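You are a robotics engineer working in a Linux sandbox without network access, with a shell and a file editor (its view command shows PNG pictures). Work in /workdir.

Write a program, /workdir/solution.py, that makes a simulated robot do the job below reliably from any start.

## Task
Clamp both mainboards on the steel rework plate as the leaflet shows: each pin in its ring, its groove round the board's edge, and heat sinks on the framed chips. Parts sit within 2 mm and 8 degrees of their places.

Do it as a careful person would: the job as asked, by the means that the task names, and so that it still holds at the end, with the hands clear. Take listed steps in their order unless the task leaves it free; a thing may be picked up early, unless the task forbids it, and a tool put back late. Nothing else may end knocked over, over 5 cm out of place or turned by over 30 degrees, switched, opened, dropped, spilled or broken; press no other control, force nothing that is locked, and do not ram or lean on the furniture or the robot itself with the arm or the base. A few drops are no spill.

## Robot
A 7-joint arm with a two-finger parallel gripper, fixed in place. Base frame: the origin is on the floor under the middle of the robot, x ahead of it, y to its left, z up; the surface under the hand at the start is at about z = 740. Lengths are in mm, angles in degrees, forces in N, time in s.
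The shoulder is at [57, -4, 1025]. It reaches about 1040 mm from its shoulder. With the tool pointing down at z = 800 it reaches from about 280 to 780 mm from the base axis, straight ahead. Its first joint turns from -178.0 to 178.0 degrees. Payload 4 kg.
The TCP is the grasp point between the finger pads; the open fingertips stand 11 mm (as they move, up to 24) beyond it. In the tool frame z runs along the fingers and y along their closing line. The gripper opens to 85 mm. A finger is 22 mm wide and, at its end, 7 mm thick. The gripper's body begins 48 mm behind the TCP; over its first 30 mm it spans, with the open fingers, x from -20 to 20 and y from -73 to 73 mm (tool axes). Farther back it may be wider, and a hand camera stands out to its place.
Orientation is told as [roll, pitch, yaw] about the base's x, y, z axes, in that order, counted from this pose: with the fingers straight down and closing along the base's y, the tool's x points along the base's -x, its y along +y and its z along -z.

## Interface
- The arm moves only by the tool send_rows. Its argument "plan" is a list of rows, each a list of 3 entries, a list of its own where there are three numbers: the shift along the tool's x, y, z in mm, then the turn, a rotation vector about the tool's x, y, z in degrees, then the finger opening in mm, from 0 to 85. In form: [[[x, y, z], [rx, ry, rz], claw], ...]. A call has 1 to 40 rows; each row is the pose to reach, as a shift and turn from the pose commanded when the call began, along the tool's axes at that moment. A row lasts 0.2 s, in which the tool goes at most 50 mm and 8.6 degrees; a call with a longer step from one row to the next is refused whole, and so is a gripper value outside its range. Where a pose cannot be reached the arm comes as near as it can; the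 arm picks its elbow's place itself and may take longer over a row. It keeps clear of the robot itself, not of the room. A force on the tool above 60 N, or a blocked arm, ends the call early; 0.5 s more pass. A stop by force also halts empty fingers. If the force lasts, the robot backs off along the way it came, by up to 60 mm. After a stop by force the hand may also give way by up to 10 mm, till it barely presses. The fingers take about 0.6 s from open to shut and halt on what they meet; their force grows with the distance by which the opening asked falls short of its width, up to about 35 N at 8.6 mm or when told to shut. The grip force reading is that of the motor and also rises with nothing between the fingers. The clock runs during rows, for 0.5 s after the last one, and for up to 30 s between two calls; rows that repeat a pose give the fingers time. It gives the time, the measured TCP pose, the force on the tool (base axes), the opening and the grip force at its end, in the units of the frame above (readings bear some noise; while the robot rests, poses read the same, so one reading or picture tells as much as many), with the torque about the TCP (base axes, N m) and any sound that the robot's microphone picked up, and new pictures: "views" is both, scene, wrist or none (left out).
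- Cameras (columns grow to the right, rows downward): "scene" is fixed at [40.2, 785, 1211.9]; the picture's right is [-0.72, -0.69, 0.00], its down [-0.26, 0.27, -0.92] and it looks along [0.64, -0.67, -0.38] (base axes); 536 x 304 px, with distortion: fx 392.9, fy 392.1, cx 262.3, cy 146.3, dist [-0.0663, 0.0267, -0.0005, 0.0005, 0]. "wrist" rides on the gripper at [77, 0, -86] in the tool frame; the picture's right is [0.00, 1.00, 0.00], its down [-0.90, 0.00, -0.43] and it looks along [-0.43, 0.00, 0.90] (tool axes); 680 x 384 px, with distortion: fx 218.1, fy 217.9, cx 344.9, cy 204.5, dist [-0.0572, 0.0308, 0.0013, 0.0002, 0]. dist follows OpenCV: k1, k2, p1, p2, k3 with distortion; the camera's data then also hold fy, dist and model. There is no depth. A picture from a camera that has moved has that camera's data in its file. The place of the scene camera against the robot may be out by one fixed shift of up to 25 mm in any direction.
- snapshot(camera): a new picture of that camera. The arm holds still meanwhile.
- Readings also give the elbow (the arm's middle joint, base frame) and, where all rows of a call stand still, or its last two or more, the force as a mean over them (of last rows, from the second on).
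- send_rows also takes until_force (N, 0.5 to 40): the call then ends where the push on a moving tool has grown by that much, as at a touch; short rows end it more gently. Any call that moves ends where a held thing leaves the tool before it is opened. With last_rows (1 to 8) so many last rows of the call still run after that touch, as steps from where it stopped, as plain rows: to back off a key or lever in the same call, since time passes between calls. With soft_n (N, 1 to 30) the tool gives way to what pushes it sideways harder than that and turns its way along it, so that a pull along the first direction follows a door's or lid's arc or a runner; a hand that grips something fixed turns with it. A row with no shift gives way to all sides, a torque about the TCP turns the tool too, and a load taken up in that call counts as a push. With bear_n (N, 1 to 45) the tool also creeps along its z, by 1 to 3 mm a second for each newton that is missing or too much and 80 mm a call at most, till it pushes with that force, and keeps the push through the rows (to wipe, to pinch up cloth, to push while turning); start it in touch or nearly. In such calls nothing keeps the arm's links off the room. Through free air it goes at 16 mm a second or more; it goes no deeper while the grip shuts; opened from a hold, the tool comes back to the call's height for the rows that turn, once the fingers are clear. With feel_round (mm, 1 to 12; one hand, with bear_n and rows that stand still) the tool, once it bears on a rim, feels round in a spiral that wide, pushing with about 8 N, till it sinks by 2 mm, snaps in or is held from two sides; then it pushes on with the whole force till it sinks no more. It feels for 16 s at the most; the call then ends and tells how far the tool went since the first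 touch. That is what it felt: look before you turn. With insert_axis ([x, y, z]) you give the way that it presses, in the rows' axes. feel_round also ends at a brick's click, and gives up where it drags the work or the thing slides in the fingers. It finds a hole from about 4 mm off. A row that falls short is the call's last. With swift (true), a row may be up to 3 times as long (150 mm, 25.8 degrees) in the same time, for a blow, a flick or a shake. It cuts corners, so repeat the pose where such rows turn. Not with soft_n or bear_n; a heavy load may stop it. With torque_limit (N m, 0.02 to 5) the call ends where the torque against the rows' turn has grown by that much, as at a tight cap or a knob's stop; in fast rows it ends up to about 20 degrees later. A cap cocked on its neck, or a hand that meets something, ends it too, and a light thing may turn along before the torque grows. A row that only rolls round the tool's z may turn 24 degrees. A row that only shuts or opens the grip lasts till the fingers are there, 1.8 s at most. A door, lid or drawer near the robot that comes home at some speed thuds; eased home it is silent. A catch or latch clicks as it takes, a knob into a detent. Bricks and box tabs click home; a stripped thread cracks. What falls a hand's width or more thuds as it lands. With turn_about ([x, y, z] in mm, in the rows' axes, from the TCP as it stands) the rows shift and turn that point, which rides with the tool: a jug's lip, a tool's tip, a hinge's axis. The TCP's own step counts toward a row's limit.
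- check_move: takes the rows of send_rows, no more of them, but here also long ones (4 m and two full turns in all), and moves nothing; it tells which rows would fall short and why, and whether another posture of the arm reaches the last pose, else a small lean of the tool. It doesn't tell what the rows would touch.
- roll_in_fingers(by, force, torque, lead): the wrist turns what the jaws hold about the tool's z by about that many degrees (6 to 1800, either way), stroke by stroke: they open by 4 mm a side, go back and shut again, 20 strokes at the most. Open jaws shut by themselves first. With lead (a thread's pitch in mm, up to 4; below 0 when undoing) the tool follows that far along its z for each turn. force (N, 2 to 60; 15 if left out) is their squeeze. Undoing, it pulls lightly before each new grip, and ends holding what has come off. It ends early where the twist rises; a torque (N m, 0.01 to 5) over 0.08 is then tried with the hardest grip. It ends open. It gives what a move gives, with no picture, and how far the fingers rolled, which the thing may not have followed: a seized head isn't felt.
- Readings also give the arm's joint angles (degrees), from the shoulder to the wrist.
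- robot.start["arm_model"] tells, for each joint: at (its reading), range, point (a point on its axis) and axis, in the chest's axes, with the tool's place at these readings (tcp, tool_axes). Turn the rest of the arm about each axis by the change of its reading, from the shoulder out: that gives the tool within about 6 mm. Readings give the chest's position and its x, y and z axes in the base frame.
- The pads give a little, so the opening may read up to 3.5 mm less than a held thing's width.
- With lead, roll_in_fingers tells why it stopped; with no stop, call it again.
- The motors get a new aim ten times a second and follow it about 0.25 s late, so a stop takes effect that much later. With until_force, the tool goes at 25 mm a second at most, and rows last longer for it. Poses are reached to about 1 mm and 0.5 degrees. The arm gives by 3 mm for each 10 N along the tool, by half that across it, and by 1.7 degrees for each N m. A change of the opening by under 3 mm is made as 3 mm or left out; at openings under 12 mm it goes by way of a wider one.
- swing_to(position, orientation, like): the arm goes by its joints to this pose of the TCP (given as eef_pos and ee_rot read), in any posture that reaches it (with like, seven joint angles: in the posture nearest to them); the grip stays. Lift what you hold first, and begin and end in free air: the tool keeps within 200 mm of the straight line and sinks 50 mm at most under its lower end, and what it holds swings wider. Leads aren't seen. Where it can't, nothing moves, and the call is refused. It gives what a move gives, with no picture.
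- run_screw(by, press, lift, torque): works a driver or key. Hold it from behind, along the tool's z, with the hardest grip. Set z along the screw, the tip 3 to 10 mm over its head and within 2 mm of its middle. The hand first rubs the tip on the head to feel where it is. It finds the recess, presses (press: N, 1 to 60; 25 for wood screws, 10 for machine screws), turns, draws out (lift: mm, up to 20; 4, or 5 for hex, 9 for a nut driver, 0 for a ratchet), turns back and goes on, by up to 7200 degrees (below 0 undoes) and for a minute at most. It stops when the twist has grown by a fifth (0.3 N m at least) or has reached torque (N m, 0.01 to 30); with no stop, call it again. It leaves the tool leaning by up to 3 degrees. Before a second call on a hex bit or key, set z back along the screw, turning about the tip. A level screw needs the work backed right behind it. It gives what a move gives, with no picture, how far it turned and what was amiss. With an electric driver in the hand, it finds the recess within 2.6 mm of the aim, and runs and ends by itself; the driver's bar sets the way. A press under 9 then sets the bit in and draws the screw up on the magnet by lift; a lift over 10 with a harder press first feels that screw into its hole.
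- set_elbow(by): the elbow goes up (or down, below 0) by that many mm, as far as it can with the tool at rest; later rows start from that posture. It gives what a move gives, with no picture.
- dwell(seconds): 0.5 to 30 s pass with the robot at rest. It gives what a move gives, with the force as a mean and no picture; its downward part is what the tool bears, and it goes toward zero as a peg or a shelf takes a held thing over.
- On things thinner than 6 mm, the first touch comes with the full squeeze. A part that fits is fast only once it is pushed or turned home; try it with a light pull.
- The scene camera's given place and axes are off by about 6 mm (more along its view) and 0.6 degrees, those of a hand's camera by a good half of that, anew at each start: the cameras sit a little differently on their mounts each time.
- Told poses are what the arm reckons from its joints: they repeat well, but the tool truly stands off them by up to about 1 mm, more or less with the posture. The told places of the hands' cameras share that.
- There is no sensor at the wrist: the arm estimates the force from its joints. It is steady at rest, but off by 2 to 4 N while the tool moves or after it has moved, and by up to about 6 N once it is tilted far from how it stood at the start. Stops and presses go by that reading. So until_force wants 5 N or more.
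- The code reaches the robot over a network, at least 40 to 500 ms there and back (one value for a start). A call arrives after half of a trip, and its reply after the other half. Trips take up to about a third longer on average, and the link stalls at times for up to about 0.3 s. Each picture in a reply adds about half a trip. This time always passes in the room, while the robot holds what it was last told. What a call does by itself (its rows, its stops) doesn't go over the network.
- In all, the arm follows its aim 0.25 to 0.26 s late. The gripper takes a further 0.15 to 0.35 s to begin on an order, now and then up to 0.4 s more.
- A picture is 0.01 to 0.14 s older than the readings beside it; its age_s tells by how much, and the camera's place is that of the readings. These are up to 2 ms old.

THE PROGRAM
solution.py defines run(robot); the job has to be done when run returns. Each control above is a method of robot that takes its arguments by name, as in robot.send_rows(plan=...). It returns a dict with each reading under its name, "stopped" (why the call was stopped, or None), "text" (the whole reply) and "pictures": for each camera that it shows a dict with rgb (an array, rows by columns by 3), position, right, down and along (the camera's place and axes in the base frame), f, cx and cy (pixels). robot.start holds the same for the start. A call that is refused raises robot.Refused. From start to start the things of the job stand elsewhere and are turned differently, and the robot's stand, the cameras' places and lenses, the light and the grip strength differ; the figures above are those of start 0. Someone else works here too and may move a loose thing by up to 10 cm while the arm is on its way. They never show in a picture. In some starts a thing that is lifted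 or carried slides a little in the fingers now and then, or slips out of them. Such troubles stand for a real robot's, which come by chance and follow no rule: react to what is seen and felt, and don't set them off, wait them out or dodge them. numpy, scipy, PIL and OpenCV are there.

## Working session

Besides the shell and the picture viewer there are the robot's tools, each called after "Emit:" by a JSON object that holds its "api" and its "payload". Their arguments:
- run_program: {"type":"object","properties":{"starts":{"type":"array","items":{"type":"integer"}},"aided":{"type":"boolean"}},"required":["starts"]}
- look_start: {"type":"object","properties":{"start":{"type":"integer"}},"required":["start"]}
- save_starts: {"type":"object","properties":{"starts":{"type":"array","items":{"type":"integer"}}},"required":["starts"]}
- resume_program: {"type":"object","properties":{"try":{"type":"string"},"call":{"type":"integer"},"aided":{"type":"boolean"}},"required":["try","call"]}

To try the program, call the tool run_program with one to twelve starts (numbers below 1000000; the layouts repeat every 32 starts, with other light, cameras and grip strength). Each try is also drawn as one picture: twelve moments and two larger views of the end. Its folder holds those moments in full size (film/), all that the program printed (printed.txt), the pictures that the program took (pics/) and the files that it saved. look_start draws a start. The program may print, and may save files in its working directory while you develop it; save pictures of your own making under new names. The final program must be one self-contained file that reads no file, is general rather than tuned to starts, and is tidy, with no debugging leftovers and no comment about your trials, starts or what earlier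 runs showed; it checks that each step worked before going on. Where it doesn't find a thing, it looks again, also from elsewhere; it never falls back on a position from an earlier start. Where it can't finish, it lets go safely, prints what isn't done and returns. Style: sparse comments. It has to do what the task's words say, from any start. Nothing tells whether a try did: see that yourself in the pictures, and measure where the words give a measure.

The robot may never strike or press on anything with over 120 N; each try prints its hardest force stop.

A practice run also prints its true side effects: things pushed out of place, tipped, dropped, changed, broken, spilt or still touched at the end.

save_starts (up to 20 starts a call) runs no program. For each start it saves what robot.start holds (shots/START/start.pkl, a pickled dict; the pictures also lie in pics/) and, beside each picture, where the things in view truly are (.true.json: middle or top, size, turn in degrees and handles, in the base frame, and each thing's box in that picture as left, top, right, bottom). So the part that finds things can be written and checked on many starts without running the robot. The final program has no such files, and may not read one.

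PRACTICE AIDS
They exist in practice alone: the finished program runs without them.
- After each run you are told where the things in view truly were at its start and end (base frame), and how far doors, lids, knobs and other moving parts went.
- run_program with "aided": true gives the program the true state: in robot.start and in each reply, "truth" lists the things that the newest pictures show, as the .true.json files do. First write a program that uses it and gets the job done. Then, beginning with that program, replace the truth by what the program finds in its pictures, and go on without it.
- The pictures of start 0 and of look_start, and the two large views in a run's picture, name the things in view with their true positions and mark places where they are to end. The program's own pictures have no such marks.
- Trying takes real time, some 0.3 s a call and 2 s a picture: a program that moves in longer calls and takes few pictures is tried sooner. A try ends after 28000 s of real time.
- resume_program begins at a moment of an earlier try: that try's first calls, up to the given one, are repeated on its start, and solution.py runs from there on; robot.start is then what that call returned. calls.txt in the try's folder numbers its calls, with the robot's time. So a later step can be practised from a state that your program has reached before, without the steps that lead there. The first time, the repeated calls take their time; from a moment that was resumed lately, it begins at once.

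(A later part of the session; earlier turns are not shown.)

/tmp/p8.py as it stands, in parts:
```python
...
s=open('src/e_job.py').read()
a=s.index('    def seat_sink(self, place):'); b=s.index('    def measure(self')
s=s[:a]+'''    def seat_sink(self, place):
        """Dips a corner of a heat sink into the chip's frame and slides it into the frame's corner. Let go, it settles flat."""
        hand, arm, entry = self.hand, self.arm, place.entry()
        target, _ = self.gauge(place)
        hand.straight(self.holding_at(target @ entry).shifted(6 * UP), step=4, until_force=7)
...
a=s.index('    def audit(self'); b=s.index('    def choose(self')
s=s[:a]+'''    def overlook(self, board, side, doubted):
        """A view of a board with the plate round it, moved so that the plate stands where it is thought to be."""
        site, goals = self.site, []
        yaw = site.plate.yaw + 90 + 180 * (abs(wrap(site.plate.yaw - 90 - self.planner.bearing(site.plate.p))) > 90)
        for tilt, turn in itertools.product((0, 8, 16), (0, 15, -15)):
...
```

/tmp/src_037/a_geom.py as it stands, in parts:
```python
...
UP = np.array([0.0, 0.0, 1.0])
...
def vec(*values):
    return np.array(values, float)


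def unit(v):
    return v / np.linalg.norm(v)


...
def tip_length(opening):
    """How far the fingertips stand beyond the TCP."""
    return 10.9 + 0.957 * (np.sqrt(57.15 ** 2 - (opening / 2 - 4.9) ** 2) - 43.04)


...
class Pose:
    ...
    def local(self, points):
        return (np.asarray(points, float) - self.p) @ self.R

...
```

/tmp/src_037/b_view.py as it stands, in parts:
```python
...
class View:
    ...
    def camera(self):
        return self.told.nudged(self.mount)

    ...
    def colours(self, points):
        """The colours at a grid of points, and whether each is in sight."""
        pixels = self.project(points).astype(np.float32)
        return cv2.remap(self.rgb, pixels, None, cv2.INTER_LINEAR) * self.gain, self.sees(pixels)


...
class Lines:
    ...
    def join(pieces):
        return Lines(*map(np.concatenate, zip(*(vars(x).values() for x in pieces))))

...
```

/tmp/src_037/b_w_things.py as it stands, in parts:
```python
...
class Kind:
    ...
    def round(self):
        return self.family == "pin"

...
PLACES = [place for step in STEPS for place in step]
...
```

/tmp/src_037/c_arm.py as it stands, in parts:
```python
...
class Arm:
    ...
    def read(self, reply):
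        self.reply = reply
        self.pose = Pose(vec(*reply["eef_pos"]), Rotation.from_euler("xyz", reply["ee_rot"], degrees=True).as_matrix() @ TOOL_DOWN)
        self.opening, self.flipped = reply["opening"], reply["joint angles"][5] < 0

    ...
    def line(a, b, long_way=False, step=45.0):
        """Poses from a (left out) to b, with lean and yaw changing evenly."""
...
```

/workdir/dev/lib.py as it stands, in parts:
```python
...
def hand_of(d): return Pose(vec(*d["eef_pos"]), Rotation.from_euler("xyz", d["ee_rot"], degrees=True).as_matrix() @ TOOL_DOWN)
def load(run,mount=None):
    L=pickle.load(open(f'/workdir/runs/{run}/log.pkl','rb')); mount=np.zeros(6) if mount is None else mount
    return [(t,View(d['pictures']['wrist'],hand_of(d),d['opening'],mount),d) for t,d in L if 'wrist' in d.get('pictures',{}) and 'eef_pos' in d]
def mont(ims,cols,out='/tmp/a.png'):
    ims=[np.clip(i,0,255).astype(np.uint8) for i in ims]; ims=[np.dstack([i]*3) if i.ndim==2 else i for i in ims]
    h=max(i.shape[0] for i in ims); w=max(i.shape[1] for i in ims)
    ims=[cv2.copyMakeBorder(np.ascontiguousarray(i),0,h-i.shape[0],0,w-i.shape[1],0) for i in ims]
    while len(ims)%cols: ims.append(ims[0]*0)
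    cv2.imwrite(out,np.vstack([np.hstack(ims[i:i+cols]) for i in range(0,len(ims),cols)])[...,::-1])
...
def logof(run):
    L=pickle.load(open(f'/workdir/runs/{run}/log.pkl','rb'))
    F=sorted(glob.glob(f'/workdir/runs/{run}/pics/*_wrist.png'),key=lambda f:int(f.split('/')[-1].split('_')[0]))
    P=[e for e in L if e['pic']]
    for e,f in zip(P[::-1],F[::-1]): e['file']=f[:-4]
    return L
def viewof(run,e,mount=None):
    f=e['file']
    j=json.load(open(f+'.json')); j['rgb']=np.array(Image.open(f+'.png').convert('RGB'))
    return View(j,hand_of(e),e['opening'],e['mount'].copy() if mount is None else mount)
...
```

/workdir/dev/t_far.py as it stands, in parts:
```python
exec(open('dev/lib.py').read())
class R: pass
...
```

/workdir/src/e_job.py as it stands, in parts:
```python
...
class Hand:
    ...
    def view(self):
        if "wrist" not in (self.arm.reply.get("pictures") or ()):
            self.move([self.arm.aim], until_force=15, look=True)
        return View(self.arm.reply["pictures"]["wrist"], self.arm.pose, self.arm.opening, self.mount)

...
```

View /tmp/a.png

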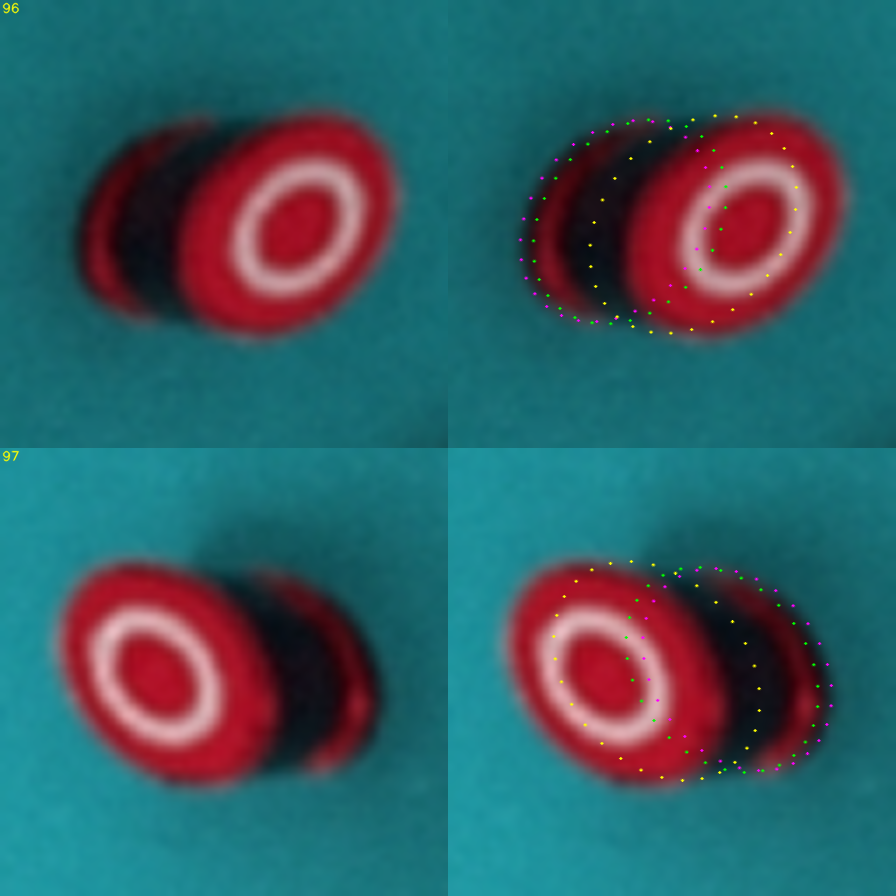

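```bash
cd /workdir && grep -h "recognise \(red\|blue\|yellow\)" runs/039_start70/printed.txt runs/039_start68/printed.txt runs/039_start65/printed.txt | cut -c1-120 | head; python3 - <<'E'
exec(open('dev/lib.py').read())
import re
ims=[]
for r in ('039_start70','039_start68','039_start65','037_start84','037_start83','037_start74'):
    L=logof(r)
    for l in open(f'runs/{r}/printed.txt'):
        m=re.match(r'\[(\d+) \d+\]\s+recognise (red|blue|yellow) 15.0 \[(.*?)\] up \[(.*?)\]',l)
        if not m: continue
        c=int(m.group(1)); P=vec(*map(float,m.group(3).split())); u=vec(*map(float,m.group(4).split()))
        if abs(u[2])>0.3: continue
        for e in L:
            if e['pic'] and c-7<=e['call']<=c+1:
                v=viewof(r,e); s=unit(v.camera.p-P); d=np.linalg.norm(v.camera.p-P)
                if abs(s@u)<0.2 and d<175:
                    w=unit(np.cross(s,u)); a=np.arange(-10,10,0.05)
                    pts=P+a[None,:,None]*w+a[::-1,None,None]*unit(u)
                    im=np.clip(255*(v.colours(pts)[0]/255)**0.7,0,255).astype(np.uint8).copy()
                    for z in range(0,17,2): cv2.line(im,(0,int((18-z)*20)),(40,int((18-z)*20)),(255,255,0),1); cv2.putText(im,str(z),(0,int((18-z)*20)-2),0,.4,(255,255,0))
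                    cv2.putText(im,"%.2f %d"%(s@u,d),(300,20),0,.5,(255,255,0)); ims.append((d+200*abs(s@u),im))
ims.sort(key=lambda x:x[0]); print(len(ims))
mont([x[1] for x in ims[:3]],3)
E
```

```text
[113 276]    recognise red 15.0 [717.82 154.19 754.27] up [0. 0. 1.] miss 0.20/0.20 margin 1.20 views 2
[162 380]    recognise red 15.0 [756.77 -45.9  747.77] up [ 1.   -0.01  0.  ] miss 0.22/0.23 margin 1.78 views 2
[175 408]    recognise red 15.0 [627.11 -65.29 753.75] up [ 0.48  0.88 -0.  ] miss 0.27/0.28 margin 0.95 views 2
[204 470]    recognise red 15.0 [ 452.19 -236.65  747.76] up [ 0.02 -1.    0.  ] miss 0.24/0.24 margin 1.48 views 2
[84 242]    recognise blue 15.0 [712.16 148.96 750.94] up [-0.03  0.49 -0.87] miss 0.42/1.14 margin 0.21 views 2
[168 448]    recognise red 15.0 [749.36 -23.21 747.57] up [1.   0.07 0.  ] miss 0.26/0.27 margin 1.75 views 2
[181 480]    recognise red 15.0 [ 606.55 -129.78  753.56] up [0.48 0.88 0.  ] miss 0.26/0.30 margin 1.05 views 2
[184 488]    recognise red 15.0 [ 606.36 -130.03  753.57] up [0.49 0.87 0.  ] miss 0.28/0.30 margin 0.89 views 2
[98 273]    recognise red 15.0 [796.54 157.21 746.79] up [ 1.   -0.01  0.  ] miss 0.26/0.28 margin 1.63 views 2
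[111 302]    recognise red 15.0 [537.85 307.75 752.79] up [ 0.76 -0.65 -0.  ] miss 0.26/0.25 margin 1.15 views 2
18
```

View /tmp/a.png

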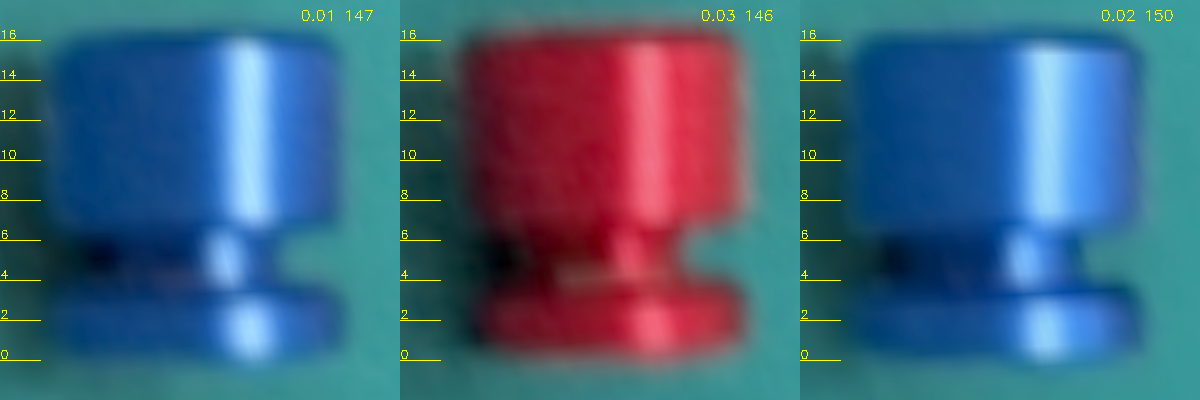

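```bash
cd /workdir && cat > dev/slides.py <<'E'
exec(open('dev/lib.py').read())
import os,re
rows=[]
for d in sorted(x for p in sys.argv[1:] for x in glob.glob('runs/%s_*'%p)):
    r=os.path.basename(d)
    try: L=pickle.load(open(d+'/log.pkl','rb'))
    except: continue
    for i,e in enumerate(L):
        if r=='039_start89' and e['call']>205: break
        if not(e.get('held') and e['held'][1]==15 and e['opts'].get('until_force')==7 and e['pic'] and e['rows']>=4): continue
        p,q=L[i-1],L[i-2]
        if not (p['rows']==1 and p['opts'].get('until_force')==15): continue
        nudge=q['rows']==1
        j=i
        while L[j].get('held'): j+=1
        before=Pose(*e['plate']); k=next((k for k in range(j,len(L)) if L[k]['pic']),None)
        if k is None or k+2>=len(L): continue
        after=Pose(*L[k+2]['plate'])
        new=set(L[k]['placed'])-set(e['placed'])
        if not new: continue
        idx=new.pop(); got=L[min(k+4,len(L)-1)]['placed'].get(idx)
        amiss=got is None
        off=Pose(e['held'][2],e['held'][3]); lean=off.tilt
        reach=tip_length(15)-e['held'][2][2]
        rows.append((r[-9:].replace('start',''),e['call'],idx,nudge,reach,180-lean,p['eef_pos'][2]-q['eef_pos'][2],e['eef_pos'][2]-q['eef_pos'][2],bool(e['stopped']),np.linalg.norm(after.p-before.p),amiss,j-i,q['force'][2]))
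print(len(rows))
for x in rows:
    if x[8] or x[9]>1.5 or x[10] or x[7]>0.75: print("%s c%d p%d nudge%d reach %.1f lean %.0f z0 %.1f z1 %.1f stop%d plate %.1f amiss%d n%d F%.1f"%x)
A=np.array([x[3:] for x in rows],float); A=A[A[:,0]==0]
print('z0',np.percentile(A[:,3],[5,25,50,75,95]),'z1',np.percentile(A[:,4],[5,25,50,75,95]),'reach',np.percentile(A[:,1],[5,25,50,75,95]))
E
python3 dev/slides.py 035 036 037 039
```

```text
398
6_35 c126 p6 nudge0 reach -0.5 lean 0 z0 0.5 z1 1.0 stop0 plate 0.4 amiss1 n4 F3.4
6_36 c179 p7 nudge0 reach -0.2 lean 0 z0 0.7 z1 0.9 stop0 plate 0.2 amiss1 n3 F1.5
6_36 c232 p9 nudge0 reach -0.5 lean 0 z0 0.4 z1 0.7 stop0 plate 0.1 amiss1 n2 F1.4
6_36 c249 p9 nudge0 reach -2.9 lean 0 z0 0.1 z1 0.3 stop0 plate 0.5 amiss1 n4 F2.2
6_36 c285 p8 nudge0 reach -3.0 lean 0 z0 0.0 z1 0.1 stop0 plate 0.0 amiss1 n2 F2.0
6_39 c115 p2 nudge0 reach -2.6 lean 0 z0 0.8 z1 0.8 stop0 plate 0.2 amiss0 n2 F5.1
6_39 c198 p9 nudge0 reach -1.0 lean 0 z0 0.5 z1 0.9 stop0 plate 0.5 amiss1 n3 F2.9
6_40 c164 p8 nudge0 reach -0.6 lean 0 z0 0.6 z1 1.0 stop0 plate 0.3 amiss0 n4 F2.4
6_43 c177 p8 nudge0 reach -1.1 lean 0 z0 0.0 z1 0.9 stop0 plate 0.4 amiss1 n2 F4.4
6_59 c139 p7 nudge0 reach -0.9 lean 0 z0 0.1 z1 0.2 stop0 plate 0.1 amiss1 n2 F3.9
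6_59 c159 p7 nudge0 reach -2.4 lean 0 z0 0.7 z1 0.6 stop0 plate 0.5 amiss1 n2 F3.6
7_74 c99 p3 nudge0 reach -1.0 lean 0 z0 0.9 z1 0.5 stop0 plate 0.6 amiss1 n2 F3.9
7_78 c169 p4 nudge0 reach -3.9 lean 0 z0 0.1 z1 1.1 stop1 plate 1.1 amiss1 n5 F2.9
7_83 c111 p5 nudge0 reach -0.9 lean 0 z0 0.7 z1 0.9 stop0 plate 0.5 amiss0 n3 F0.5
9_67 c59 p2 nudge0 reach -1.7 lean 10 z0 0.8 z1 0.9 stop0 plate 0.3 amiss1 n2 F5.1
9_68 c77 p3 nudge0 reach -0.7 lean 0 z0 0.9 z1 1.1 stop0 plate 0.5 amiss0 n2 F2.6
9_70 c332 p10 nudge1 reach -1.1 lean 5 z0 0.0 z1 0.0 stop0 plate 0.6 amiss1 n2 F0.7
9_88 c229 p6 nudge1 reach -0.4 lean 5 z0 0.0 z1 0.2 stop0 plate 2.6 amiss0 n2 F-0.9
9_89 c161 p8 nudge0 reach -0.4 lean 0 z0 0.9 z1 1.1 stop0 plate 0.3 amiss1 n2 F5.0
9_89 c174 p8 nudge1 reach -1.9 lean 0 z0 0.0 z1 0.1 stop1 plate 2.6 amiss0 n3 F1.2
9_89 c204 p8 nudge1 reach -1.8 lean 0 z0 0.0 z1 0.1 stop1 plate 0.3 amiss1 n1 F0.5
9_90 c107 p4 nudge0 reach -0.7 lean 0 z0 0.7 z1 0.8 stop0 plate 0.3 amiss0 n2 F1.4
9_92 c175 p9 nudge0 reach -0.4 lean 0 z0 0.6 z1 1.0 stop0 plate 0.0 amiss1 n3 F3.6
9_94 c282 p9 nudge1 reach -1.7 lean 0 z0 0.0 z1 0.5 stop0 plate 3.2 amiss0 n3 F1.6
z0 [0.  0.  0.  0.1 0.2] z1 [-0.2  0.   0.1  0.2  0.5] reach [-2.46 -1.1  -0.86 -0.55 -0.21]
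```

```bash
cd /workdir && python3 - <<'E'
exec(open('dev/lib.py').read())
import os,re
for d in sorted(glob.glob('runs/039_*')):
    r=os.path.basename(d); L=pickle.load(open(d+'/log.pkl','rb')); C={e['call']:e for e in L}
    for l in open(d+'/printed.txt'):
        m=re.match(r'\[(\d+) \d+\]\s+NUDGE (.*)',l)
        if not m or (r.endswith('89') and int(m.group(1))>205): continue
        c=int(m.group(1)); j=c+1
        while C[j].get('held'): j+=1
        idx=(set(C[j+2]['placed'])-set(C[c]['placed'])).pop(); P=Pose(*C[c]['plate']); F=P@PLACES[idx].pose
        s=[]
        for k in range(c-1,j+1):
            e=C[k]; h=hand_of(e)
            s.append("%s%s f%s"%(F.local(h.p-26*UP).round(1),'S' if e['stopped'] else '',(vec(*e['force'])@F.R).round(0).astype(int)) if k in (c,) or e['pic'] and k>c+1 else '')
        pl=[(F.R.T@(Pose(*C[k]['plate'])(PLACES[idx].pose.p)-F.p))[:2].round(1) for k in (c+2,c+4,j+4)]
        print(r[-2:],c,'p%d'%idx,m.group(2),'|',' '.join(x for x in s if x),'| plate',*pl)
E
```

```text
67 69 p2 [2.26 0.37 0.11] | [2.2 0.2 1.1] f[-2 -2  2] [ 0.5 -0.3  0.9] f[0 0 3] | plate [-0.  -0.4] [ 0.2 -0.7] [-0.1 -0.3]
70 329 p10 [ 1.57 -0.52  0.08] | [ 3.5  0.  -0.7] f[-1  1  1] [ 3.4  0.  -0.7] f[0 0 3] | plate [ 0.5 -0. ] [ 0.4 -0.1] [ 0.4 -0.6]
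70 342 p10 [ 1.82 -0.52  0.02] | [ 4.7 -0.4 -0.9] f[3 1 0] [ 4.8  3.9 -0.8] f[-1 -1  0] | plate [1. 3.] [1.2 3. ] [1.2 2.7]
70 355 p9 [ 3.68  0.13 -0.1 ] | [ 3.7 -0.2 -0.3] f[ 1 -2  0] [-1.1 -5.3 -0.3] f[1 0 0] | plate [-1.1 -4.7] [-1.5 -4.5] [-1.4 -4.5]
88 226 p6 [ 1.46  0.24 -0.05] | [ 3.4 -0.2 -1.5] f[ 2  0 -1] [ 3.7 -0.6 -1.3] f[ 3 -1  0] [ 4.7  3.3 -1.5] f[2 0 0] | plate [-0.2  0.1] [1.3 3.7] [1.6 3.5]
88 254 p5 [3.57 1.03 0.08] | [3.4 0.8 0.3] f[-2  0  1] [0.9 0.6 0.2] f[-1  0  2] | plate [0.2 0.1] [0.5 0.1] [ 0.1 -0.2]
88 316 p6 [ 1.7  -0.13 -0.13] | [ 4.  -0.6 -1.3] f[3 0 1] [ 2.6 -0.  -0.9] f[2 1 1] | plate [0.3 0.3] [0.1 0.2] [0.8 0.4]
88 329 p9 [ 0.99 -0.5  -0.02] | [ 1.1 -0.5  0.2] f[-2  1  2] [0.6 0.7 0.4] f[-2 -1  1] | plate [0.1 0.6] [0.1 0.7] [-0.3  0.4]
89 171 p8 [ 5.5   0.37 -0.01] | [5.1 0.6 0.4] f[-1 -2  1] [ 2.4 -0.5  0.5]S f[0 0 0] [2.4 0.6 0.8] f[0 0 1] | plate [-0.  -0.3] [2.7 0. ] [2.4 0.5]
89 201 p8 [ 1.42 -0.36 -0.06] | [ 1.8 -0.2  0.3] f[1 0 0] [-0.8 -0.7  0.4]S f[ 2 -1  1] | plate [-0.1 -0.3] [ 0.4 -0.7] [ 0.1 -0.2]
90 85 p2 [ 1.44  0.31 -0.02] | [1.4 0.6 0.2] f[-1  1  0] [ 0.3 -0.1  0.2] f[-1  0  0] [-1.2  0.3  0.2] f[-1  0  0] | plate [-0.2 -0.1] [-0.5  0.1] [-0.5 -0.3]
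92 186 p9 [ 4.22 -0.04  0.21] | [3.8 0.5 0.3] f[0 0 1] [0.5 0.7 0.4] f[ 0 -1  0] [-0.3  1.7  0.3] f[ 0 -1  1] | plate [-0.   1.7] [0.1 1.6] [0.3 1.5]
92 217 p9 [ 3.4   0.11 -0.01] | [3.4 0.3 0.4] f[ 1 -2 -1] [ -1.2 -14.5   0.4] f[-1  1  0] [ -2.1 -14.    0.5] f[0 0 0] | plate [ -2.7 -13.9] [ -2.6 -13.9] [ -2.8 -13.8]
94 279 p9 [ 3.35 -1.33  0.03] | [ 3.3 -1.2 -0.3] f[ 1 -1  1] [0.7 0.7 0.2] f[0 1 0] [-3.4  0.9 -0.2] f[1 1 0] [-4.5  0.4  0. ] f[1 1 1] | plate [0.2 0.3] [-3.5  0.8] [-3.6  0.9]
```

```bash
cd /workdir && wc -l src/* && cat src/e_job.py
```

```text
  147 src/a_geom.py
  175 src/b_view.py
  299 src/b_w_things.py
  255 src/b_x_site.py
  117 src/c_arm.py
  223 src/d_plan.py
  533 src/e_job.py
 1749 total


@dataclass
class Held:
    """A thing in the fingers: its pose in the tool frame, and where the tool can put it back."""
    kind: Kind
    offset: Pose
    width: int
    home: Pose


class Hand:
    """Moves that keep clear of the work and watch the grip."""

    def __init__(self, robot, site):
        self.arm, self.site = Arm(robot), site
        self.planner = Planner(self.arm, site)
        self.mount, self.held = np.zeros(6), None

    def view(self):
        if "wrist" not in (self.arm.reply.get("pictures") or ()):
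            self.move([self.arm.aim], until_force=15, look=True)
        return View(self.arm.reply["pictures"]["wrist"], self.arm.pose, self.arm.opening, self.mount)

    def solid(self, claw=None):
        """Points of the hand, with its fingers as they are and as asked, and of what it holds."""
        if self.held:
            return np.vstack([hand_points(self.held.width), self.held.offset(self.held.kind.hull())])
        return np.vstack([hand_points(round(x)) for x in (self.arm.claw, claw or self.arm.claw)])

    def move(self, path, claw=None, **options):
        done = self.arm.follow(path, claw, **options)
        if self.held and (self.arm.opening < self.held.width - 3.7 or self.arm.reply["grip_force"] < 2):
            self.held = None
            raise Failed("a part slipped out of the fingers")
        return done

    def straight(self, goal, step=45.0, rest=0, **options):
        return self.move(self.arm.line(self.arm.aim, goal, step=step) + [goal] * rest, **options)

    def set_claw(self, claw):
        self.move([self.arm.aim] * 2, claw)

    def rise(self):
        goal = self.planner.hover(self.arm.aim, self.solid())
        if np.linalg.norm(goal.p - self.arm.aim.p) > 1.5 and not self.straight(goal, step=6):
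            raise Failed("the hand is caught")

    def unwind(self):
        """A steep lean may flip the wrist. High over the table, swings back to the posture that the plans assume."""
        for point in (vec(440, 0, 1000), vec(400, 0, 1100)):
            if self.arm.flipped and not self.held:
                self.rise()
                self.straight(Pose(point, self.arm.aim.R))
                self.arm.swing(Pose(point, tool(180)))
                note("UNWIND", self.arm.reply["joint angles"])  # dev

    def go(self, goals, claw=None):
        """Travels to the first of the goals that has a clear way, and gives the view from there."""
        self.unwind()
        arm, planner, solid = self.arm, self.planner, self.solid(claw)
        start = planner.hover(arm.aim, solid)
        for goal in goals:
            if arm.joints(goal) is None or not planner.free(goal, solid):
                continue
            for on_the_way in (claw, None):
                body = self.solid(on_the_way)
                if path := arm.route(start, goal, lambda x: planner.free(x, body)):
                    path = [start] + path if start.p[2] > arm.aim.p[2] + 2 else path
                    if on_the_way != claw:
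                        path = [goal] if self.move(path) else None
                    if not (path and self.move(path + [goal] * 2, claw, look=True)):
                        raise Failed("the arm was stopped on its way")
                    return self.view()
        raise Failed("the arm has no clear way")

    def look_at(self, point, slant, earlier=()):
        return self.go(self.planner.viewpoints(point, slant, earlier, self.solid(85)), 85)

    def feel(self, goal, overshoot=4.0):
        """Comes straight down over goal until it bears lightly on something."""
        arm = self.arm
        for _ in range(5):
            above = goal.at_height(arm.aim.p[2] - 1)
            if self.move([above] + arm.line(above, goal.shifted(-overshoot * UP), step=0.7), until_force=5) and arm.pose.p[2] < arm.aim.p[2] + 1.5:
                break
            depth = arm.pose.p[2] - 2.2
            self.straight(arm.aim.at_height(depth), step=1.2, rest=1, until_force=15, look=True)
            note("   feel %.2f %.2f" % (depth + 2.2 - goal.p[2], arm.pose.p[2] - goal.p[2]), arm.reply["force"])  # dev
            if arm.pose.p[2] > depth + 1:
                return
        raise Failed("nothing was felt where a surface should be")

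    def grasp(self, thing, plan):
        """From the hover over a thing, comes down round it and grips."""
        grip, goal = plan.grip, plan.start @ plan.grip.tool
        for _ in range(2):
            if self.straight(goal, step=4, rest=1, until_force=7) or np.linalg.norm(self.arm.pose.p - goal.p) < 1.5:
                break
        else:
            raise Failed("the fingers met something on their way down")
        self.set_claw(grip.width - 5)
        note("   gripped", self.arm.opening, self.arm.reply["grip_force"], goal.local(self.arm.pose.p))  # dev
        if not grip.width - 3.6 < self.arm.opening < grip.width + 1.5:
            self.set_claw(grip.width + plan.start_spare)
            raise Failed("the fingers did not close on the part as planned")
        self.site.loose.remove(thing)
        self.held = Held(thing.kind, Pose(self.arm.pose.local(plan.start.p) * [1, 0, 1], grip.tool.R.T), grip.width, goal)

    def push(self, board, cage, path):
        """Rests the fingertips on both sides of a board and leads it along the path."""
        first, *hands = (pose @ cage.tool for pose in path)
        self.go([self.planner.hover(first, hand_points(cage.width))], cage.width)
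        self.straight(first.shifted(7 * UP), step=4, until_force=7)
        self.feel(first)
        level = self.arm.pose.p[2] - 0.6
        done = self.move([hand.at_height(level) for hand in hands], until_force=12)
        board.pose, board.sure = path[-1], False
        self.rise()
        if not done:
            raise Failed("a board met something as it was pushed")

    def release(self, spare):
        """Eases the press and lets go."""
        arm = self.arm
        if arm.aim.p[2] < arm.pose.p[2] - 0.3:
            self.move([Pose(arm.pose.p, arm.aim.R)], until_force=15)
        held, self.held = self.held, None
        self.set_claw(held.width + spare)

    def set_down(self, goal, spare):
        """Sets the held thing down with the tool at goal, as a loose thing."""
        held = self.held
        self.rise()
        self.go([self.planner.hover(goal, self.solid())])
        self.straight(goal.shifted(7 * UP), step=4, until_force=7)
        self.feel(goal, 7)
        self.site.loose.append(Thing(held.kind, Pose(self.arm.pose(held.offset.p), np.eye(3))))
        self.release(spare)
        self.rise()

    def come_clear(self):
        """Puts back what is held, or else lets it go as low as it can, and rises."""
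        if self.held:
            try:
                self.set_down(self.held.home, 8)
            except Failed:
                if self.held:
                    self.straight(self.arm.aim.at_height(self.site.table), step=3, until_force=7)
                    self.release(8)
        self.rise()


class Job:
    def __init__(self, robot):
        self.site = Site()
        self.hand = Hand(robot, self.site)
        self.arm, self.planner = self.hand.arm, self.hand.planner
        self.surveys, self.placings = 0, Counter()

    def find_mat(self):
        site, views = self.site, [self.hand.view()]
        for y in (0, 300, -300, None):
            try:
                site.find_mat(views)
                break
            except Failed:
                if y is None:
                    raise
                self.arm.swing(Pose(vec(420, y, 1080), tool(180)))
                views.append(self.hand.view())
        site.find_leaflet([])
        self.arm.swing(Pose(vec(440, site.mat.pose.p[1], 980), tool(180)))

    def survey(self):
        """Looks over the mat and round it, from other points each time."""
        site, views = self.site, []
        shift = rz(137 * self.surveys) @ [30 * min(self.surveys, 2), 0, 0]
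        self.surveys += 1
        for x, y in ((-150, 180), (60, 180), (60, -180), (-150, -180)):
            point = site.mat.pose([x, y, 217]) + shift
            views.append(self.hand.go([Pose(point - [back, 0, 0], tool(180, tilt)) for back in (0, 50) for tilt in range(0, 26, 5)], 85))
        return views

    def prepare(self):
        """Finds the work place, and calibrates the camera on the plate and its height by touch."""
        site, hand = self.site, self.hand
        overview = self.survey()
        site.find_mat(overview)
        site.find_leaflet(overview)
        site.find_plate(overview)
        middle, close = site.plate.p, []
        bearing = self.planner.bearing(middle)
        for n, yaw in enumerate(range(60, 301, 60)):
            height, side = ((150, 45), (190, -45))[n % 2]
            goals = [Pose(middle + (height + more) * UP - R @ (CAMERA + [-30, side, 0]), R)
                     for more in (0, 40) for R in (tool(bearing + yaw + turn) for turn in (0, 20, -20))]
            close.append(hand.go(goals, 85))
        site.calibrate(close)
        site.find_loose(overview)
        spots = site.plate(lattice([0], [0, -25, 25, -45, 45], [0]))
        spot = max(spots, key=lambda p: min(45, *(box.gap(p) for box in site.obstacles())))
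        goal = Pose(spot + tip_length(16) * UP, tool(bearing + 180))
        hand.go([self.planner.hover(goal, hand_points(16))], 16)
        hand.straight(goal.shifted(10 * UP), step=4, until_force=7)
        hand.feel(goal, 10)
        site.level = self.arm.pose.p[2] - tip_length(self.arm.opening)
        note("level", site.level)  # dev
        hand.rise()
        site.calibrate(close)
        site.find_mat(overview)
        site.find_leaflet(overview)
        site.find_loose(overview)

    def look_again(self):
        site, views = self.site, self.survey()
        try:
            site.track_plate(views)
        except Failed:
            site.find_plate(views)
        site.find_loose(views)

    def inspect(self, thing):
        """Finds a loose thing's kind and pose from close by, with more views while there is doubt."""
        site, point, views, found = self.site, thing.pose.p, [], None
        others = site.small_things(thing)
        if thing.kind.family == "board":
            for slant in (0, 35, 35):
                views.append(self.hand.look_at(point, slant, views).without(others))
            found = recognise_board(thing.kind, views, point, site.board_heights(point))
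        else:
            for n in range(7):
                views.append(self.hand.look_at(point, 35 if n < 3 else 48, views).without(others))
                if n >= 1 + (thing.kind.family == "sink"):
                    found, margin = recognise(thing.kind.colour, views, point, site.floors)
                    if margin > (0.2 if found and found.pose.tilt < 10 else 0.5) or (n > 2 + site.failures(thing) and not found):
                        break
        if not found:
            site.loose.remove(thing)
            site.setbacks.append(point)
            raise Failed(f"no {thing.kind.colour} {thing.kind.family} is where one was seen")
        thing.kind, thing.pose, thing.sure = found.kind, found.pose, True

    def pick(self, thing, plan):
        """Grips the thing after a last look at it. False if it has moved since the plan was made."""
        hand, claw = self.hand, plan.grip.width + plan.start_spare
        hover = self.planner.hover(plan.start @ plan.grip.tool, hand_points(plan.grip.width))
        view = hand.go([hover], claw).without(self.site.small_things(thing))
        if not (self.site.nearly_placed(thing) or in_sight(thing, view)):
            before = thing.pose
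            self.inspect(thing)
            if np.linalg.norm(thing.pose.p - before.p) > 2:
                return False
            hand.go([hover], claw)
        hand.grasp(thing, plan)
        return True

    def lift(self, thing):
        if thing.kind.family == "board" and abs(thing.pose.p[2] - self.site.level - 3.7) < 1.2:
            self.site.stands.append(Box(thing.pose.at_height(self.site.level - 2), vec(14, 24, 4)))
        if thing.kind.round:
            self.unhook(thing)
        self.hand.rise()

    def unhook(self, pin):
        """Slides a gripped pin off a board's edge, so that it can be lifted."""
        for board in self.site.placed.keys() & BOARDS:
            pose = self.site.plate @ self.site.placed[board]
            local = pose.local(pin.pose.p)
            beyond = abs(local[:2]) - board.kind.size[:2] / 2
            if 0 < beyond.max() < 9 and pin.pose.p[2] < self.site.level + 10:
                out = pose.R[:, beyond.argmax()] * np.sign(local[beyond.argmax()])
                self.hand.held.home = self.arm.aim.shifted((12 - beyond.max()) * out)
                self.hand.straight(self.hand.held.home, step=2)

    def gauge(self, place, rest=None):
        """Measures the plate and the held thing in one picture; gives the place's pose and the thing's pose relative to it.
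        With rest, the thing is known to be that far above its place."""
        view, held = self.hand.view(), self.hand.held
        pose = self.arm.pose @ held.offset
        target = (self.site.track_plate([view], [Thing(held.kind, pose)]) @ self.site.target(place)).levelled()
        if rest is not None:
            pose = pose.at_height(target.p[2] + rest)
        pose = refine_held(held.kind, view, pose)
        before = held.offset  # dev
        if not pose:
            raise Failed(f"the {place.name} doesn't sit in the fingers as it should")
        held.offset = self.arm.pose.inverse() @ pose
        error = target.inverse() @ pose
        note("   gauge", "in hand", held.offset.p - before.p, "error", error.p, rotvec(error.R))  # dev
        return target, error

    def holding_at(self, pose):
        """The tool's pose with the held thing at that pose."""
        return pose @ self.hand.held.offset.inverse()

    def seat_board(self, place):
        """Lowers a board onto its pegs, anew while it lands on top of them."""
        hand = self.hand
        target, _ = self.gauge(place)
        for _ in range(5):
            hand.straight(self.holding_at(target.shifted(7 * UP)), step=4, rest=2, until_force=7, look=True)
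            target, _ = self.gauge(place)
            hand.feel(self.holding_at(target))
            target, error = self.gauge(place)
            if error.p[2] < 1.6 and abs(error.p[:2]).max() < 1:
                return
            hand.straight(self.arm.aim.shifted(7 * UP), step=3)
        raise Failed(f"the {place.name} doesn't go onto its pegs")

    def seat_pin(self, place):
        """Sets a pin on the plate outside its ring and slides it in."""
        target, _ = self.gauge(place)
        outside = self.holding_at(target @ place.entry())
        self.hand.straight(outside.shifted(6 * UP), step=4, until_force=7)
        self.hand.feel(outside)
        self.slide_pin(place, self.arm.pose.p[2] + 0.1)

    def slide_pin(self, place, level):
        """With the tool at that level, slides a pin into its ring, so that its groove takes the board's edge."""
        hand, arm = self.hand, self.arm
        target, error = self.gauge(place, 0)
        hand.move([arm.aim.at_height(level)], until_force=15)
        for _ in range(4):
            before = error.p[0]
            stops = [self.holding_at(target.shifted(out * target.R[:, 0])).at_height(level) for out in (np.clip(before, 1.6, 4.5), 0.5)]
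            hand.move(arm.line(arm.aim, stops[0], step=1.5) + arm.line(*stops, step=1) + stops[1:], until_force=7, look=True)
            target, error = self.gauge(place, 0)
            if abs(error.p[1]) < 0.7 and (error.p[0] < 1 or before - 0.3 < error.p[0] < 1.6):  # there, or stopped by the board
                return

    def seat_sink(self, place):
        """Dips a corner of a heat sink into the chip's frame and slides it into the frame's corner. Let go, it settles flat."""
        hand, arm, entry = self.hand, self.arm, place.entry()
        target, _ = self.gauge(place)
        hand.straight(self.holding_at(target @ entry).shifted(6 * UP), step=4, until_force=7)
        hand.feel(self.holding_at(target @ entry))
        hand.move([Pose(arm.pose.p + 0.3 * UP, arm.aim.R)], until_force=15, look=True)
        before = np.inf
        for _ in range(4):
            target, error = self.gauge(place, entry.p[2])
            short = (SINK_SLIDE + 0.5 - (error.p - entry.p) * place.inward) * [1, 1, 0]
            note("   short", short)  # dev
            if not 0.45 < short.max() < before - 0.3:  # there, or stopped by the frame
                return
            before = short.max()
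            hand.straight(arm.aim.shifted(target.R @ (place.inward * np.maximum(short, 0))), step=0.8, rest=1, until_force=9, look=True)

    def measure(self, place, views):
        """A placed thing's pose in the plate's frame, or None if it doesn't show there."""
        site, kind = self.site, place.kind
        others = [Thing(x.kind, site.plate @ pose) for x, pose in site.placed.items() if x is not place and x.board]
        views = [view.without(others if kind.family == "board" else []) for view in views]
        pose = kind.top.search(views, site.plate @ site.placed[place], 5, 0.5)[0]
        pose, share = kind.top.fit(views, pose, [1, 1, 1, FIRM, FIRM, FIRM] if kind.round else [1, 1, 1, 2, 2, 2])
        error = (site.plate @ site.target(place)).inverse() @ pose  # dev
        note("   audit", place.name, error.p, rotvec(error.R), "share %.2f" % share)  # dev
        return site.plate.inverse() @ pose if share > 0.4 else None

    def sits_well(self, place, pose):
        """After two tries for the best fit, less will do: still well within the leaflet's 2 mm and 8 degrees."""
        if pose is None:
            return False
        error = self.site.target(place).inverse() @ pose
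        shift, height, turn = (1.45, 0.6, 3.5) if self.placings[place] < 3 else (1.7, 1.1, 6.5)
        return np.linalg.norm(error.p[:2]) < shift and abs(error.p[2]) < height and (place.kind.round or turn_between(error.R, np.eye(3)) < turn)

    def overlook(self, board, side, doubted):
        """A view of a board with the whole plate round it, and the plate's pose in that view."""
        site, goals = self.site, []
        yaw = site.plate.yaw + 90 + 180 * (abs(wrap(site.plate.yaw - 90 - self.planner.bearing(site.plate.p))) > 90)
        for tilt, turn in itertools.product((0, 8, 16), (0, 15, -15)):
            R = tool(yaw + turn, tilt, self.planner.bearing(site.plate.p))
            eye = site.plate(board.pose.p * [0.8, 0, 0]) + tool(yaw) @ [75 - abs(side) / 2, side, -142 - tilt]
            goals.append(Pose(eye - R @ CAMERA, R))
        view = self.hand.go(goals, 85)
        return view, site.track_plate([view], doubted=doubted)

    def audit(self, board):
        """Checks a board and all that is on it; what is amiss in two pairs of views counts as loose again."""
        site, sights = self.site, []
        doubtful = group = [place for place in PLACES if place in site.placed and board in (place, place.board)]
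        for side in (65, 30):
            sights += [self.overlook(board, x, group) for x in (side, -side)]
            views = [view.moved(site.plate @ plate.inverse()) for view, plate in sights]
            poses = {place: self.measure(place, views) for place in group}
            heights = [pose.p[2] - place.pose.p[2] for place, pose in poses.items() if pose]
            poses = {place: pose and pose.shifted(-np.median(heights + [0]) * UP) for place, pose in poses.items()}
            for place in doubtful:
                if self.sits_well(place, poses[place]):
                    site.placed[place] = poses[place].levelled().at_height(place.pose.p[2])
                    doubtful = [x for x in doubtful if x is not place]
            if not doubtful:
                return
        if doubtful == [board] and not self.open_places():  # a pin has to push it back
            note("AMISS alone", board.name)  # dev
            self.placings[board] += 1
            off = (poses[board] or board.pose).p - board.pose.p
            doubtful = [max((x for x in group if x.kind.round), key=lambda x: off @ x.pose.R[:, 0])]
        for place in doubtful:
            note("AMISS", place.name)  # dev
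            if place is not board or len(group) == 1:
                last = site.placed.pop(place)
                site.loose.append(Thing(place.kind, site.plate @ (poses[place] or last), poses[place] is not None))

    def choose(self, place):
        """The loose thing to handle next for a place: one that is in the way, or else the nearest that may suit."""
        site = self.site
        spot = Box(site.plate @ site.target(place), place.kind.size / 2)
        things = [x for x in site.loose if x.kind is place.kind]
        things = things or [x for x in site.loose if not x.sure and x.kind in WARM_KINDS and place.kind in WARM_KINDS]
        if not things:
            raise Failed(f"no part is in sight for the {place.name}")
        thing = min(things, key=lambda x: (site.failures(x) // 2, spot.gap(x.pose.p)))
        strays = [x for x in site.loose if x is not thing and x.kind.family != "board" and not site.nearly_placed(x)]
        return min([x for x in strays if spot.gap(x.pose.p) < 24] + [thing], key=lambda x: site.failures(x) // 3), thing

    def advance(self, place):
        """One step toward filling a place: a close look at a thing, setting it aside upright, or placing it."""
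        thing, wanted = self.choose(place)
        note("==", place.name, thing.kind.colour, thing.kind.size[0], thing.pose.p, thing.sure)  # dev
        try:
            if not thing.sure:
                self.inspect(thing)
            elif plan := thing is wanted and thing.pose.tilt < 50 and self.planner.direct(thing, place):
                note("   plan", plan.grip.tool.p, "yaw %.0f" % (plan.start @ plan.grip.tool).yaw, plan.start_spare, plan.end_spare)  # dev
                if self.pick(thing, plan):
                    self.seat(thing, place, plan)
            else:
                self.set_aside(thing)
        except Failed:
            if thing.sure:
                self.site.setbacks.append(thing.pose.p)
            raise

    def seat(self, thing, place, plan):
        """Brings the gripped thing to its place. A pin that stands just outside its ring is slid in without lifting."""
        site, hand, off = self.site, self.hand, plan.end.inverse() @ plan.start
        if place.kind.round and -2.5 < off.p[0] < 10 and abs(off.p[1]) < 4 and abs(off.p[2]) < 0.8 and turn_between(off.R, np.eye(3)) < 10:
            note("   NUDGE", off.p)  # dev
            self.slide_pin(place, self.arm.aim.p[2])
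        else:
            self.lift(thing)
            hand.go([self.planner.hover(self.holding_at(site.plate @ site.target(place) @ place.entry()), hand.solid())])
            {"board": self.seat_board, "pin": self.seat_pin, "sink": self.seat_sink}[place.kind.family](place)
        hand.release(plan.end_spare)
        site.placed[place] = site.target(place)
        self.placings[place] += 1
        hand.rise()
        self.audit(place.board or place)

    def set_aside(self, thing):
        """Moves a thing to a clear spot; where the fingers have no room for that, turns to its neighbours."""
        near = [x for x in self.site.loose if x is not thing and np.linalg.norm(x.pose.p - thing.pose.p) < thing.kind.size[1] / 2 + 45]
        if unsure := [x for x in near if not x.sure and self.site.failures(x) < 2]:
            self.inspect(unsure[0])
            return
        if way := thing.kind.family == "board" and self.planner.slide(thing):
            note("   slide", way[0].tool.p, way[1][-1].p, way[1][-1].yaw, len(way[1]))  # dev
            self.hand.push(thing, *way)
            return
        for other in [thing] + near:
            if plan := other.sure and other.kind.family != "board" and self.planner.restage(other):
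                note("   restage", plan.grip.tool.p, "slants %.0f %.0f" % (180 - (plan.start @ plan.grip.tool).tilt, 180 - (plan.end @ plan.grip.tool).tilt), "end tilt %.0f" % plan.end.tilt, plan.end.p)  # dev
                if self.pick(other, plan):
                    self.lift(other)
                    self.hand.set_down(plan.end @ plan.grip.tool, plan.end_spare)
                    self.site.setbacks += [plan.end.p] * bool(plan.start.tilt < 10)
                return
        raise Failed(f"the fingers can't get at a {thing.kind.colour} {thing.kind.family}")

    def open_places(self):
        return [place for place in PLACES if place not in self.site.placed]

    def begin(self):
        self.find_mat()
        for tries_left in (2, 1, 0):
            try:
                return self.prepare()
            except Failed as trouble:
                note("TROUBLE", trouble)  # dev
                if not tries_left:
                    raise
                self.hand.rise()

    def work(self):
        self.begin()
        steps, stale, checked = Counter(), False, False
        while not checked:
            place = next(iter(self.open_places()), None)
            steps[place] += 1
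            if steps[place] > 60:
                raise Failed("too many tries")
            try:
                if stale:
                    self.hand.come_clear()
                    self.look_again()
                    stale = False
                if place:
                    self.advance(place)
                else:
                    for board in BOARDS:
                        self.audit(board)
                    checked = not self.open_places()
            except Failed as trouble:
                print(f"Looking again: {trouble}.")
                steps[place] += 3
                stale = True

    def withdraw(self):
        self.hand.come_clear()
        point = vec(440, self.arm.aim.p[1], 960)
        self.hand.go([Pose(point, tool(180)), self.arm.aim.at_height(960)], 85)


def run(robot):
    robot = Logged(robot)  # dev
    job = Job(robot)
    robot.job = job  # dev
    try:
        job.work()
        print("Both boards are clamped and all heat sinks are in place.")
    except Exception as trouble:
        import traceback; traceback.print_exc(file=__import__("sys").stdout)  # dev
        print(f"Stopped: {trouble}. Not done: {', '.join(place.name for place in job.open_places()) or 'the last check'}.")
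    finally:  # dev
        robot.save()  # dev
    try:
        if job.site.leaflet:
            job.withdraw()
    except Exception as trouble:
        print(f"The hand could not withdraw: {trouble}.")
    robot.save(True)  # dev
```

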